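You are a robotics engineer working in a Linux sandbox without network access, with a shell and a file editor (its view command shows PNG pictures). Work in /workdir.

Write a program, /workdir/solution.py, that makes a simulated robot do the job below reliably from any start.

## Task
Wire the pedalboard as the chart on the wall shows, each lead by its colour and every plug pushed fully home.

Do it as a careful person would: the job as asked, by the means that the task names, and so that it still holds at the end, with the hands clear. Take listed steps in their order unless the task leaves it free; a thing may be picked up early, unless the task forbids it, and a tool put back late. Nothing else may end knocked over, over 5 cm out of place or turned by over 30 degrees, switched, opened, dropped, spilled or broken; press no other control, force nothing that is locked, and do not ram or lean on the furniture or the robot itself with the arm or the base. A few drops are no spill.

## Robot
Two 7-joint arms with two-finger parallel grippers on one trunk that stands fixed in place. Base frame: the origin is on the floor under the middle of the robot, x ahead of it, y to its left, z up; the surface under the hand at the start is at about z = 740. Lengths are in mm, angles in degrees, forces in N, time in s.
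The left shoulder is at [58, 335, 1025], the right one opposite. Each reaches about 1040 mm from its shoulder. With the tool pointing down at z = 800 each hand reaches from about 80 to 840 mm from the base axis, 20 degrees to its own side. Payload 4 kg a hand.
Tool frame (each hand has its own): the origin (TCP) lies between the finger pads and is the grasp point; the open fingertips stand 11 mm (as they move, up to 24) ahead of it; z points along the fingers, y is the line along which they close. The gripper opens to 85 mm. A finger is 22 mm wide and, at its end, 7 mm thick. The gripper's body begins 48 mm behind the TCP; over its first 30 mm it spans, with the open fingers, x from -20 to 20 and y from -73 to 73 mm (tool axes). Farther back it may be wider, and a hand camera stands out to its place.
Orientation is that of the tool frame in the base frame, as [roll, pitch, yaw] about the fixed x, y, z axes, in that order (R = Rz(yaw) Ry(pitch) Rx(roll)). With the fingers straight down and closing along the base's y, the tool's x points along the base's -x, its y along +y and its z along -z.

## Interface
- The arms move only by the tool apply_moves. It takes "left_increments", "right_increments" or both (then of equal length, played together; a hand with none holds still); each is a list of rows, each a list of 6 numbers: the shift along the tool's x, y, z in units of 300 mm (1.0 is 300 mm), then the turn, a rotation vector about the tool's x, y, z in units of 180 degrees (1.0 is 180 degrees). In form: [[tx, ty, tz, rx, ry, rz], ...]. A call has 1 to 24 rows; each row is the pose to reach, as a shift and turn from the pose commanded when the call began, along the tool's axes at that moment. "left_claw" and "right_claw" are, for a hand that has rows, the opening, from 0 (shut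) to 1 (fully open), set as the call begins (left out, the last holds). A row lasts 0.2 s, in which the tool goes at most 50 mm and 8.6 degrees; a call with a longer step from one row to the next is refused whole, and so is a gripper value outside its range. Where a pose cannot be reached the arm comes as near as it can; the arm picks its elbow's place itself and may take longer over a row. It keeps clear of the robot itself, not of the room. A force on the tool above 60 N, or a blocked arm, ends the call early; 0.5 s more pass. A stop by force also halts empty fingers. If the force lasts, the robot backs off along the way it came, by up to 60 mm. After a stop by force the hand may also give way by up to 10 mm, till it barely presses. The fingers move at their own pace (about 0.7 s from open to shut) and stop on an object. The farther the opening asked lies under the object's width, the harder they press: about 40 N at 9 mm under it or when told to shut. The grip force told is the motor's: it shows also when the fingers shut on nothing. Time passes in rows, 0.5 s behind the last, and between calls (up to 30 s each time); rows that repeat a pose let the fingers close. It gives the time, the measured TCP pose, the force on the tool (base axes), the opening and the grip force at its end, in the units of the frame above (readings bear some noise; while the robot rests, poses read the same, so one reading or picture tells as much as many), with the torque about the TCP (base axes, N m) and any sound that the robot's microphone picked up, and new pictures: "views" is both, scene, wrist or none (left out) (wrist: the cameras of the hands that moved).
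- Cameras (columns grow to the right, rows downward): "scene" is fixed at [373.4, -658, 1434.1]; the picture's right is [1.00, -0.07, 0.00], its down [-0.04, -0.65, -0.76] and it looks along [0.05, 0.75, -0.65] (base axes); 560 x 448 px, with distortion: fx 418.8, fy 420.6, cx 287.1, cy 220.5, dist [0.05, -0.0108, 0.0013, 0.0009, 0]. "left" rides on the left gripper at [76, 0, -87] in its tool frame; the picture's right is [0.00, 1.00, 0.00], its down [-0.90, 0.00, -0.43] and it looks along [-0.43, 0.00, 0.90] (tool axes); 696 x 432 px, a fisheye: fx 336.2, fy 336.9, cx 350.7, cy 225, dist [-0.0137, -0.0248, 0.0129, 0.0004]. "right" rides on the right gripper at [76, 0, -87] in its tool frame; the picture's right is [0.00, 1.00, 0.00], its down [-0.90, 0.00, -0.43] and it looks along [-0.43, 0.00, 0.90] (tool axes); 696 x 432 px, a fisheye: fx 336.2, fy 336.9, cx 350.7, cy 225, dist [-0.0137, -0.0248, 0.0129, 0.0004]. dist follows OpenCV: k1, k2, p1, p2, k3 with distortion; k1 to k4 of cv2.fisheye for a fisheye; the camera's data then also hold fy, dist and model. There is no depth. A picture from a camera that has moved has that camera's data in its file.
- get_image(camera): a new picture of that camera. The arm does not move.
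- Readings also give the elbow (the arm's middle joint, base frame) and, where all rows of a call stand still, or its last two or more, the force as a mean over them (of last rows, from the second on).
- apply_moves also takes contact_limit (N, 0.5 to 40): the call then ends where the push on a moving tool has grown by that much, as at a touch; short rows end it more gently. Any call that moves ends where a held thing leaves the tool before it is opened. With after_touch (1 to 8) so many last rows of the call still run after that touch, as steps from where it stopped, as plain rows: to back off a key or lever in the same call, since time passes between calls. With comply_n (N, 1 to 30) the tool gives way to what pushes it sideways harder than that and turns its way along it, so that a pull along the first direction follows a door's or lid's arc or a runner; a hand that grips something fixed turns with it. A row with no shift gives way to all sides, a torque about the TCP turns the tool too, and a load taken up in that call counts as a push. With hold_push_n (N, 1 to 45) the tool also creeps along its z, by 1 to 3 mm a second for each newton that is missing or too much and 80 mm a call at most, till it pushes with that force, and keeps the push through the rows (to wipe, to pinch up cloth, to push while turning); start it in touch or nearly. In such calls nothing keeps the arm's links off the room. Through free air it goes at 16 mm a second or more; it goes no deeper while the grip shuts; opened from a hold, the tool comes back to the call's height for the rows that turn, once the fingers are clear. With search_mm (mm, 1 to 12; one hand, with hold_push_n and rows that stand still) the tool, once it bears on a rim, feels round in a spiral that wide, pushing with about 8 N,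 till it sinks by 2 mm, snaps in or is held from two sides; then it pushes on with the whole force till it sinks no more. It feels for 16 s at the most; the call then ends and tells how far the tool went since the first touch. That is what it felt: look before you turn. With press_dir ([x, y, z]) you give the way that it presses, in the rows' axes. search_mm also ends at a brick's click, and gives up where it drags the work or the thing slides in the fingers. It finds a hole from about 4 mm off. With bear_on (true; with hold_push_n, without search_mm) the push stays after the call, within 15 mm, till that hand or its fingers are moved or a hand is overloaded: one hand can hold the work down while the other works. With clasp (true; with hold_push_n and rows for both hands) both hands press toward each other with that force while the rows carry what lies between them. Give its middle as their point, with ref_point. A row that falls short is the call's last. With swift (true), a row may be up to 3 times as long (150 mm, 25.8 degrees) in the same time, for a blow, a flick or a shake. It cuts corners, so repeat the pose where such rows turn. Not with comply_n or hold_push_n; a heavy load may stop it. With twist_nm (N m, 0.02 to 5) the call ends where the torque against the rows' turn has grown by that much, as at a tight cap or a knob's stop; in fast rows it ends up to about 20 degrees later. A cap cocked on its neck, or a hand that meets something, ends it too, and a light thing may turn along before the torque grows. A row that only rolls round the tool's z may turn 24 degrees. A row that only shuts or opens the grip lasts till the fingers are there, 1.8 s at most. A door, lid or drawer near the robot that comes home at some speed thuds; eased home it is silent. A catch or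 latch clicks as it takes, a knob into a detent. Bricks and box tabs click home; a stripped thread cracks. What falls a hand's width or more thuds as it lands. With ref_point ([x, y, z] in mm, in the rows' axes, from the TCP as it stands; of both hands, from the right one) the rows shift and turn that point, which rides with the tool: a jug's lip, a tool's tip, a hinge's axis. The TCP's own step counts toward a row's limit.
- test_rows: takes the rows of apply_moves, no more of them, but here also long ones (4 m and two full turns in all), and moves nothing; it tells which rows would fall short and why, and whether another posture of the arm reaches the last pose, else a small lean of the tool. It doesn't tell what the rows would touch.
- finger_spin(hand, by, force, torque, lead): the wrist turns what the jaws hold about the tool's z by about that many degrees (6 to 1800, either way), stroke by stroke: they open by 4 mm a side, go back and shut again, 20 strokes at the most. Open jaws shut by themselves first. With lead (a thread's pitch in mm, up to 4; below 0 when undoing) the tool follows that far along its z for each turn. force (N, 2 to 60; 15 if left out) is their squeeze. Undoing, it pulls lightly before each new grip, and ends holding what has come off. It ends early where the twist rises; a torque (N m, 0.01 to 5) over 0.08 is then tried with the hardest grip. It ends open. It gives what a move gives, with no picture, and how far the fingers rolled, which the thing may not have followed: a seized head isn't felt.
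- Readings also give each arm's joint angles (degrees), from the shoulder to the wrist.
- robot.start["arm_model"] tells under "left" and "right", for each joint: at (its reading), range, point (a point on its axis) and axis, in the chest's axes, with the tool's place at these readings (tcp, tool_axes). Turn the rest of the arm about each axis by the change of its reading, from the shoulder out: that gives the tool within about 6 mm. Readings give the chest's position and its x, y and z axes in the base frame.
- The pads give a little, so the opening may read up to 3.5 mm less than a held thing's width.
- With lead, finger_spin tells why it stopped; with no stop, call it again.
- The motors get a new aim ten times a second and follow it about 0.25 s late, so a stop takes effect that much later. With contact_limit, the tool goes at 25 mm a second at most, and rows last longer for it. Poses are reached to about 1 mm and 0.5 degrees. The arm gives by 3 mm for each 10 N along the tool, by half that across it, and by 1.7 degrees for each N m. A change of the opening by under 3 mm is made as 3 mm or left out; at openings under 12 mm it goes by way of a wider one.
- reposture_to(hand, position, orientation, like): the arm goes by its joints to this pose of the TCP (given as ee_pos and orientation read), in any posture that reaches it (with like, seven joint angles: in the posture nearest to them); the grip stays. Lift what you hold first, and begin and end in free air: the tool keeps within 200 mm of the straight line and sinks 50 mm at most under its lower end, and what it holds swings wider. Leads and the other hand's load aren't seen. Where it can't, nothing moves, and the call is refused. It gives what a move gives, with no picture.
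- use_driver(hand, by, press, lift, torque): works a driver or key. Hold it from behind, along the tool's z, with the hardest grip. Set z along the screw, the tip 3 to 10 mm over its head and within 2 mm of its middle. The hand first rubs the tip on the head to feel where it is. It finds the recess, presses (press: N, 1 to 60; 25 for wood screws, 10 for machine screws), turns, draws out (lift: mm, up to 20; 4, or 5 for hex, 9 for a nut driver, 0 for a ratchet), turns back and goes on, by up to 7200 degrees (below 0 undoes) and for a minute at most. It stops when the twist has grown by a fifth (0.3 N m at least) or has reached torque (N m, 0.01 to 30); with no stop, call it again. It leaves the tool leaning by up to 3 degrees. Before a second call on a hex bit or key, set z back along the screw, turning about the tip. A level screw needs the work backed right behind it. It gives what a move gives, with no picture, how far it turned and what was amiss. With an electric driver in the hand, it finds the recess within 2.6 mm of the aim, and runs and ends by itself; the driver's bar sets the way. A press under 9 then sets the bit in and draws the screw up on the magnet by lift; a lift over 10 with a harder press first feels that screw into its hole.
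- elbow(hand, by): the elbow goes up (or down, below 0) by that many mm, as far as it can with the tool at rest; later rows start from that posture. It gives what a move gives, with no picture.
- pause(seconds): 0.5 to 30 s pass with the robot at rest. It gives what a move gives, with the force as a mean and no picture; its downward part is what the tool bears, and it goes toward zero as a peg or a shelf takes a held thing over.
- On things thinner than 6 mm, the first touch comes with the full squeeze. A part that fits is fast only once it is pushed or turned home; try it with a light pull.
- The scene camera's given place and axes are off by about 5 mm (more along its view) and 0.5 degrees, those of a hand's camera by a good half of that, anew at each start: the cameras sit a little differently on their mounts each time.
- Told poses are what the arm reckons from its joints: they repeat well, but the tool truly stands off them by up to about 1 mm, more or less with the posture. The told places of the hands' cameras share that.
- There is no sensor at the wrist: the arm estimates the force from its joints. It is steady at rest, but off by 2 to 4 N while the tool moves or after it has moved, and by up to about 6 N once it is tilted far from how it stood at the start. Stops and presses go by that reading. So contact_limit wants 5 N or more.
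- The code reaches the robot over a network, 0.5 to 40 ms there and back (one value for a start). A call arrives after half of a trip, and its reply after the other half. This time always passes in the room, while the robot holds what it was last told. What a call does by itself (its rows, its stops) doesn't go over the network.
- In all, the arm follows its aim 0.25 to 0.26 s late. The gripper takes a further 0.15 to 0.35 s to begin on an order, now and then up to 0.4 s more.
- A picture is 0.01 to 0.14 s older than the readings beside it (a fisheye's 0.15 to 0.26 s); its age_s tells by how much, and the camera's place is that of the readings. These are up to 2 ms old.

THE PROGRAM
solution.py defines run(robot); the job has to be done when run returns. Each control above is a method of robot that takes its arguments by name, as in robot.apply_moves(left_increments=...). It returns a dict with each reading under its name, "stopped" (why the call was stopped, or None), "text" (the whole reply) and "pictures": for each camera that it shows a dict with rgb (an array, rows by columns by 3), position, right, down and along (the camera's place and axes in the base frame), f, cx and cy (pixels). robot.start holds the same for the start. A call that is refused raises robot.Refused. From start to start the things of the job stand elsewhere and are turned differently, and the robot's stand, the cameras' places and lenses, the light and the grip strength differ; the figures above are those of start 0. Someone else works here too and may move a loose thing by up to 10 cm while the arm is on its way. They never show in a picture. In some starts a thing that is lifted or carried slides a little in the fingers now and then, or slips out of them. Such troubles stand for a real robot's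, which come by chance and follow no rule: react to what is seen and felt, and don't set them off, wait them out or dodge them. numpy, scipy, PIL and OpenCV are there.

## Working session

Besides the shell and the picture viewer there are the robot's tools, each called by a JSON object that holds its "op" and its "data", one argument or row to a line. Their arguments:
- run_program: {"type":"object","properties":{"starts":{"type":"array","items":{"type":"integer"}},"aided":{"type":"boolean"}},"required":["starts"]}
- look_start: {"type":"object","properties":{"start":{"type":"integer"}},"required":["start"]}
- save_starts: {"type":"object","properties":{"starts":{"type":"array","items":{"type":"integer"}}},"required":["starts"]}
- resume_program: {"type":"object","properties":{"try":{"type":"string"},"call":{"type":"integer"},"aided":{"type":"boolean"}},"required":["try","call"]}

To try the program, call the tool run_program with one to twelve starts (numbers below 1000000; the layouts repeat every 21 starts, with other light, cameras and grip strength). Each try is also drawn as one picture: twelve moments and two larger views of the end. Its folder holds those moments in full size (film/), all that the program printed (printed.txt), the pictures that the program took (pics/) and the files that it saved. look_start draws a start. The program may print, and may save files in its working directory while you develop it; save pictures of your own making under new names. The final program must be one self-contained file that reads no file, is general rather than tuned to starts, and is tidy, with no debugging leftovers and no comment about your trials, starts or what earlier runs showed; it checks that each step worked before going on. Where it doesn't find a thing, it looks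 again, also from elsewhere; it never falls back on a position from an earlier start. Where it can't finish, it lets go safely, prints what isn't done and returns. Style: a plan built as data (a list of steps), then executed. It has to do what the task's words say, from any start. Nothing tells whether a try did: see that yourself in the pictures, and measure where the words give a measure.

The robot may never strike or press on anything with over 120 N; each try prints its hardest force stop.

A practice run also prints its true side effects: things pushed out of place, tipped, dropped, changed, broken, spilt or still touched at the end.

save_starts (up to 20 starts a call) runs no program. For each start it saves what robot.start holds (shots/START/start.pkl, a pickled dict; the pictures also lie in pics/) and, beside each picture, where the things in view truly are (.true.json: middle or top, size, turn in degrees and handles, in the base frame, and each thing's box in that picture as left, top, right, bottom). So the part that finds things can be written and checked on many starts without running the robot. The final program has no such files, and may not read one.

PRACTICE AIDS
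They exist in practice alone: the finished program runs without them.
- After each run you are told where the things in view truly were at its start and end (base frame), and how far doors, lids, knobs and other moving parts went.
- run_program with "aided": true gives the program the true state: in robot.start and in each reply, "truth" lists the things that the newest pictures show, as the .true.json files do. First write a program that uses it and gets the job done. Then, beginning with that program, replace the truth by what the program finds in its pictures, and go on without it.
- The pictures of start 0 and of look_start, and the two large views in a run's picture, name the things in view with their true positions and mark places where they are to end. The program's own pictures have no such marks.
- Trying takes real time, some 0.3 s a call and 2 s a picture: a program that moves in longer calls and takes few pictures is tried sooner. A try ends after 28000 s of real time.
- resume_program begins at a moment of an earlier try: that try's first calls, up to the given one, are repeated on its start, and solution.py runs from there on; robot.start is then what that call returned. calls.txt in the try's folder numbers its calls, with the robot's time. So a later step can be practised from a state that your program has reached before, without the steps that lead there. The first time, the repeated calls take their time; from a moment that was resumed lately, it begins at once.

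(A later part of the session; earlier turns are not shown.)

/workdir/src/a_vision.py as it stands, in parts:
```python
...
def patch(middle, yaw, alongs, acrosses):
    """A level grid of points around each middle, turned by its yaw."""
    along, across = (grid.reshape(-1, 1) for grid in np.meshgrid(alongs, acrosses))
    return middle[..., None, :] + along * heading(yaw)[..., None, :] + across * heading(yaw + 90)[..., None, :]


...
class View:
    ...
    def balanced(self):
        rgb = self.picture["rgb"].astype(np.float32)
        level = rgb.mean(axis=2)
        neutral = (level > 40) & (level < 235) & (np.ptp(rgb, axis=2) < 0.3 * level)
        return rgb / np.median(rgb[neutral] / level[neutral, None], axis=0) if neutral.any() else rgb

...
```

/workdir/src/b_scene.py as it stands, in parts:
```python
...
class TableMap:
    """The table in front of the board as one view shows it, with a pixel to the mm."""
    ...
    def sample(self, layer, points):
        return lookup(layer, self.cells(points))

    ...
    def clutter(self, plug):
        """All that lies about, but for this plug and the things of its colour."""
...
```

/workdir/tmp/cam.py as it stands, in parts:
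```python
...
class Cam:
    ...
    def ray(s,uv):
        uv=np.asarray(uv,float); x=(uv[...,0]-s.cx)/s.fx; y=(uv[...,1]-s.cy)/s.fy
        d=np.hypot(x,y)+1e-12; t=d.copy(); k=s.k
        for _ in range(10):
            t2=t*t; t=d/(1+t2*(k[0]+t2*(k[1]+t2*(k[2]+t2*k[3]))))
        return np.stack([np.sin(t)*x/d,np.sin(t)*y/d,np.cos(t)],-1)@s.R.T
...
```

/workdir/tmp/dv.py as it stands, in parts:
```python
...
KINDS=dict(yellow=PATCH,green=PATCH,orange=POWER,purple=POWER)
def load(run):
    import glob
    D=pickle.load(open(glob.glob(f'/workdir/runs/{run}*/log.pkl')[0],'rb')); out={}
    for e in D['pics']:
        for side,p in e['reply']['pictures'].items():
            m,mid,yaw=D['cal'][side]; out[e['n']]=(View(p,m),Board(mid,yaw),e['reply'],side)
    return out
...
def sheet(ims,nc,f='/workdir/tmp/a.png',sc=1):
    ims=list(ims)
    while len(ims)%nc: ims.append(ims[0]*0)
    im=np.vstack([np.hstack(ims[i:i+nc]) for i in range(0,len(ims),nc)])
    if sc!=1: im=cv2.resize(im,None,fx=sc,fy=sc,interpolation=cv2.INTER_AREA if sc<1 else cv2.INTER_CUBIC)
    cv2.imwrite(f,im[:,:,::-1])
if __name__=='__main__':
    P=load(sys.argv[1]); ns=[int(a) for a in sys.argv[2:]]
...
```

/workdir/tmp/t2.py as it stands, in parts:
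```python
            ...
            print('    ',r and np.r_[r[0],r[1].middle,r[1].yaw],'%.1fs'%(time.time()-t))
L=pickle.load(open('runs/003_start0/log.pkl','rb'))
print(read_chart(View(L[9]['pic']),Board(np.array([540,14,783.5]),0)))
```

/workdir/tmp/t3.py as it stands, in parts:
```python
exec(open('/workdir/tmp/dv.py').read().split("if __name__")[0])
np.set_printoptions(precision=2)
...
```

View /workdir/tmp/a.png

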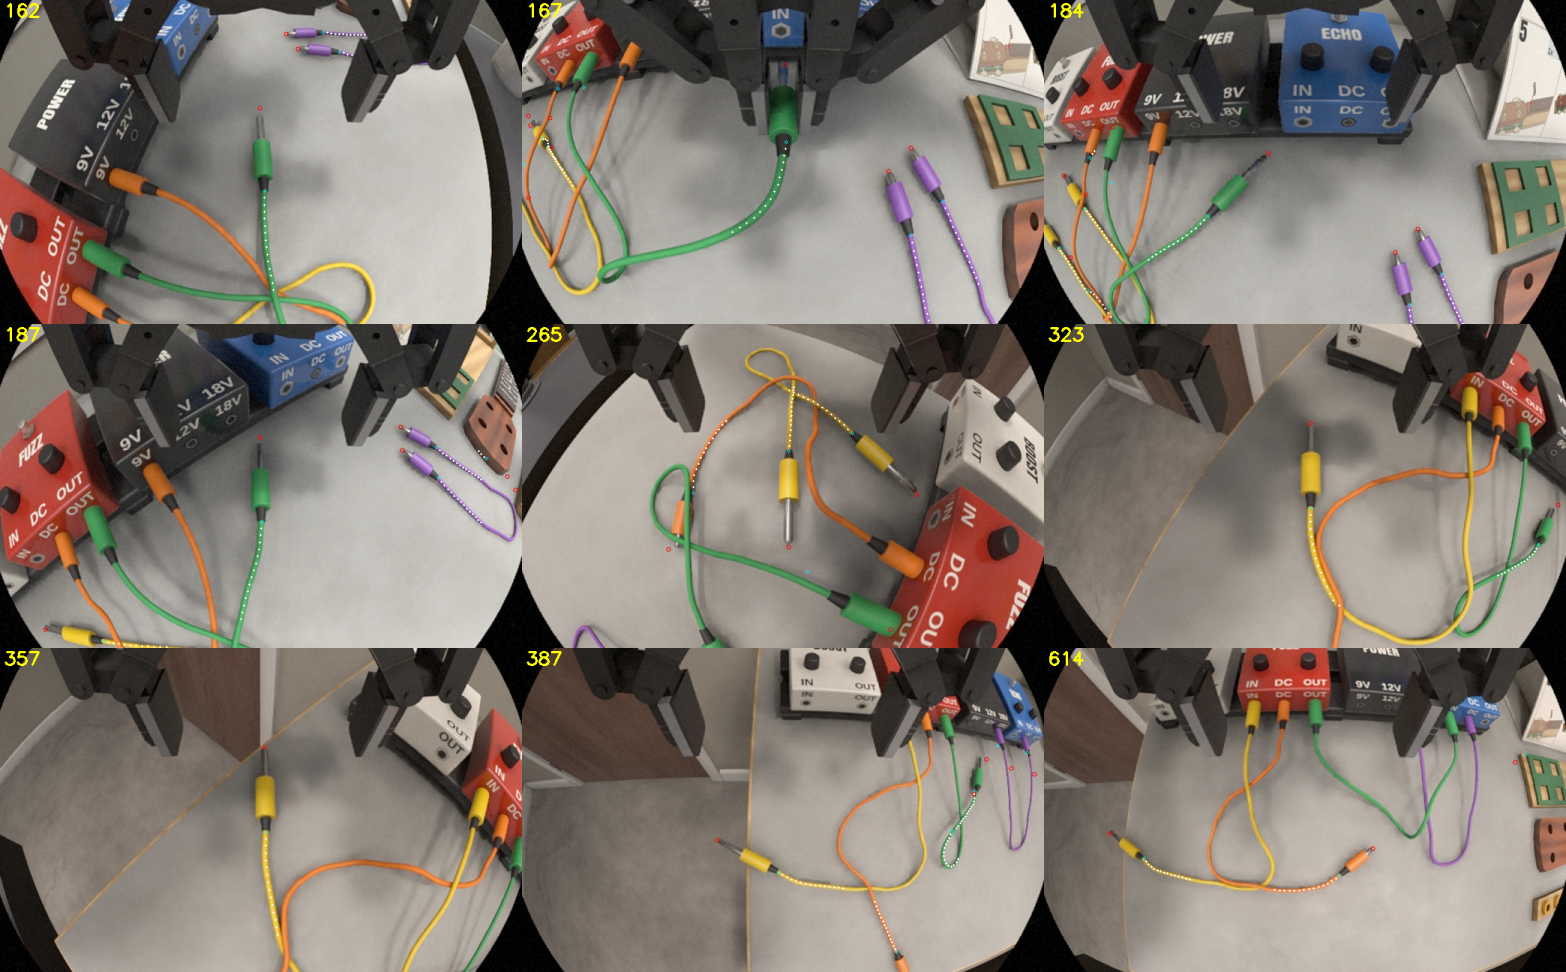

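```bash
cd /workdir && awk 'NR>150' runs/011_start0/log.txt | grep -v push | head -48 | cut -c1-200; grep -E "^ *(32[3-9]|330) " runs/011_start0/calls.txt | cut -c1-420; python tmp/dv.py 011 326 190 286 287
```

```text
[279 614s] took 0.08 2.4
[282 620s]   !! stopped in row 3 (left hand): the force on the tool changed by as much as was asked; the commanded pose now lies on the row's line, as far along as the tool got None
[287 631s] handles [ 74.  49.  21.  12.  26.  55.  89. 122. 156. 169. 181. 176. 167. 165. 159.] direct False plug [408.1 142.4 747.2] 6.9 spot [369.1  93.8 747.2]
[290 638s] took 0.28 2.4
[295 646s] SETBACK the yellow plug can't be laid clear
[297 648s] STEP plug the yellow lead into FUZZ IN
[299 653s] handles [0. 0. 0. 0. 0. 0. 0. 0. 0. 0. 0. 0. 0. 0. 0.] direct True plug [369.   89.9 747.2] -15.11 spot [369.1  98.8 747.2]
[302 660s]    truth yellow [ 11.2  -2.2 -17.5] 165.0 90
[302 660s] took -0.02 13.9
[302 660s] hold 2.46 2.61 0.48
[304 664s]    truth yellow [ 12.4   0.9 -18.1] 180.0 90
[304 664s] lineup slid 0.97 q 0.52 pitch -3.96 aside -0.03 plug lateral -0.97 hole [0.  0.2 0.2]
[321 686s] gap FUZZ IN -0.76
[321 686s] STEP plug the yellow lead into BOOST OUT
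[323 691s] handles [ 28. 363. 388. 401. 400. 389. 385. 378. 382. 370. 338. 287. 248. 211. 184.] direct False plug [419.4 201.9 747.2] 26.84 spot [419.1 223.8 747.2]
[325 696s]   !! stopped in row 16 (left hand): the force on the tool changed by as much as was asked; the commanded pose now lies on the row's line, as far along as the tool got None
[326 698s]    truth yellow [  9.8   5.6 -17.3] 207.0 90
[326 698s] took 0.08 13.7
[333 710s] handles [ 16. 235. 236. 237. 257. 291. 323. 353. 380. 399. 389. 342. 301. 252.] direct False plug [429.2 228.6 747.2] 35.97 spot [429.1 228.8 747.2]
[336 718s]    truth yellow [  8.4   7.9 -17.4] 216.0 90
[336 718s] took -0.12 13.7
[343 730s] handles [  7. 353. 359. 373. 387. 368. 340. 314. 291.] direct False plug [395.8 211.7 747.2] -145.11 spot [369.1 248.8 747.2]
[346 738s] SETBACK the fingers shut on nothing
[348 741s] STEP plug the yellow lead into BOOST OUT
[350 746s] handles [ 10. 374. 378. 391. 405. 388. 363. 341. 314.] direct False plug [393.6 214.4 747.2] -139.2 spot [369.1 248.8 747.2]
[353 754s] SETBACK the fingers shut on nothing
[355 756s] STEP plug the yellow lead into BOOST OUT
[357 762s] handles [ 16. 257. 258. 258. 258. 259. 279. 313. 343. 372. 398. 379. 332. 282. 230.] direct False plug [426.4 243.9 747.2] 43.83 spot [369.1 248.8 747.2]
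[360 770s]    truth yellow [  8.1   8.9 -17.7] 224.0 90
[360 770s] took 0.18 13.7
[367 783s] handles [ 41. 386. 397. 433. 446. 454. 457. 548.] direct False plug [367.7 232.7 747.2] -127.85 spot [449.1 218.8 747.2]
[370 790s] SETBACK the fingers shut on nothing
[372 793s] STEP plug the yellow lead into BOOST OUT
[374 800s] handles [ 27. 378. 405. 423. 408. 412. 464. 539.] direct False plug [362.5 234.7 747.2] -124.41 spot [449.1 218.8 747.2]
[376 805s]   !! stopped in row 16 (left hand): the force on the tool changed by as much as was asked; the commanded pose now lies on the row's line, as far along as the tool got None
[377 807s] SETBACK the fingers shut on nothing
[379 810s] STEP plug the yellow lead into BOOST OUT
[381 816s] handles [ 15. 375. 383. 397. 410. 434. 487. 554. 638.] direct False plug [357.5 235.2 747.2] -118.84 spot [429.1 223.8 747.2]
[384 824s] SETBACK the fingers shut on nothing
[386 827s] STEP plug the yellow lead into BOOST OUT
[388 834s] handles [ 31. 409. 421. 452. 476. 487. 504. 680.] direct False plug [353.6 239.8 747.2] -115.29 spot [429.1 223.8 747.2]
[391 841s] SETBACK the fingers shut on nothing
[394 848s] gap BOOST OUT None
[394 848s] gap FUZZ IN -0.93
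[394 848s] gap FUZZ DC 0.9
[394 848s] gap FUZZ OUT -1.28
[396 854s] gap POWER 9V None
[396 854s] gap POWER 18V -0.57
323 690.7 s apply_moves
324 692.5 s apply_moves
325 696.3 s apply_moves
326 698.0 s apply_moves
327 699.1 s apply_moves
328 701.1 s apply_moves
329 702.2 s apply_moves
330 703.9 s apply_moves
```

View /workdir/tmp/a.png

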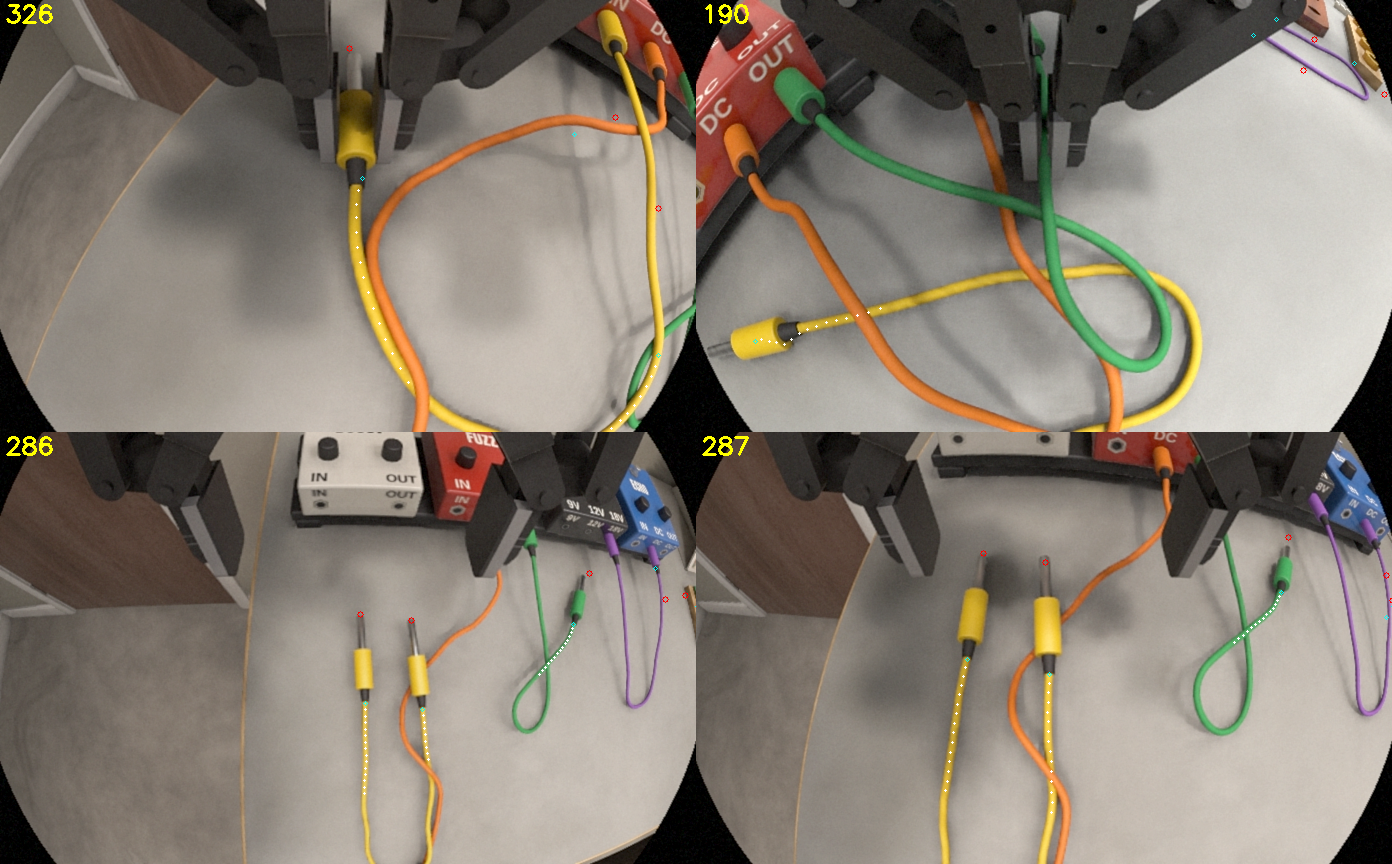

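```bash
cd /workdir && cat > tmp/t4.py <<'E'
exec(open('/workdir/tmp/dv.py').read().split("if __name__")[0])
P=load('011'); ims=[]
for n,c in ((323,'yellow'),(357,'yellow'),(120,'green'),(287,'yellow'),(99,'orange'),(236,'purple')):
    v,b,rep,side=P[n]; t=TableMap(v,b,KINDS); tcp=np.array(rep[side+'_ee_pos'])
    p=min(t.plugs[c],key=lambda p:np.linalg.norm((p.middle-tcp)[:2]))
    pts=patch(p.grip,p.yaw,np.arange(-45,45,.5),np.arange(-40,40,.5)).reshape(160,180,3).transpose(1,0,2)[::-1,::-1]
    rgb=np.stack([v.sample(v.balanced[...,k],pts) for k in range(3)],-1)
    own=t.sample(t.shares[c],pts); cl=t.sample(t.clutter(p),pts); sat=v.sample(v.saturation,pts)
    print(n,'share',own[90,80:112:2].round(2),'sat',sat[90,80:112:2].round(2))
    ims.append(np.vstack([rgb,np.stack([cl,own,sat*0],-1)*255]).clip(0,255).astype(np.uint8))
sheet(ims,6,sc=1.5)
import cam
s=pickle.load(open('shots/0/start.pkl','rb')); c=cam.Cam(s['pictures']['right'])
for uv in ((222,225),(40,225)):
    r=c.ray(uv); print(c.p+r*(740-c.p[2])/r[2])
L=pickle.load(open('runs/003_start0/log.pkl','rb')); c=cam.Cam(L[9]['pic']); r=c.ray((695-617,431-150)); print(c.p+r*(-290-c.p[1])/r[1])
E
sed -i 's/^np.set_printoptions.*/np.set_printoptions(suppress=True,precision=2,linewidth=200)/' tmp/dv.py; python tmp/t4.py
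```

```text
323 share [1.   1.   1.   1.   1.   1.   0.91 0.34 0.02 0.   0.   0.   0.   0.   0.   0.  ] sat [0.69 0.7  0.73 0.74 0.75 0.71 0.54 0.25 0.03 0.01 0.   0.   0.01 0.   0.   0.  ]
357 share [1.   1.   1.   1.   1.   1.   0.9  0.36 0.03 0.   0.   0.   0.   0.   0.   0.  ] sat [0.7  0.7  0.72 0.74 0.74 0.7  0.54 0.25 0.03 0.01 0.01 0.02 0.01 0.01 0.01 0.  ]
120 share [1.   1.   1.   1.   1.   1.   0.83 0.24 0.01 0.   0.   0.   0.   0.   0.   0.  ] sat [0.48 0.5  0.51 0.51 0.51 0.49 0.36 0.13 0.02 0.   0.   0.01 0.01 0.01 0.01 0.01]
287 share [1.   1.   1.   1.   1.   1.   0.95 0.59 0.01 0.   0.   0.   0.   0.   0.   0.  ] sat [0.55 0.57 0.62 0.69 0.73 0.72 0.6  0.36 0.06 0.01 0.   0.01 0.   0.   0.   0.01]
99 share [1.   1.   1.   1.   1.   0.84 0.34 0.   0.   0.   0.   0.   0.   0.   0.   0.  ] sat [0.65 0.66 0.69 0.7  0.66 0.52 0.25 0.03 0.01 0.01 0.01 0.01 0.   0.   0.01 0.  ]
236 share [1.   1.   1.   1.   1.   0.73 0.13 0.   0.   0.   0.   0.   0.   0.   0.   0.  ] sat [0.38 0.39 0.43 0.46 0.43 0.3  0.09 0.01 0.02 0.01 0.01 0.01 0.02 0.01 0.01 0.01]
[ 547.83 -333.3   740.  ]
[ 547.19 -768.82  740.  ]
[ 668.68 -290.    992.56]
```

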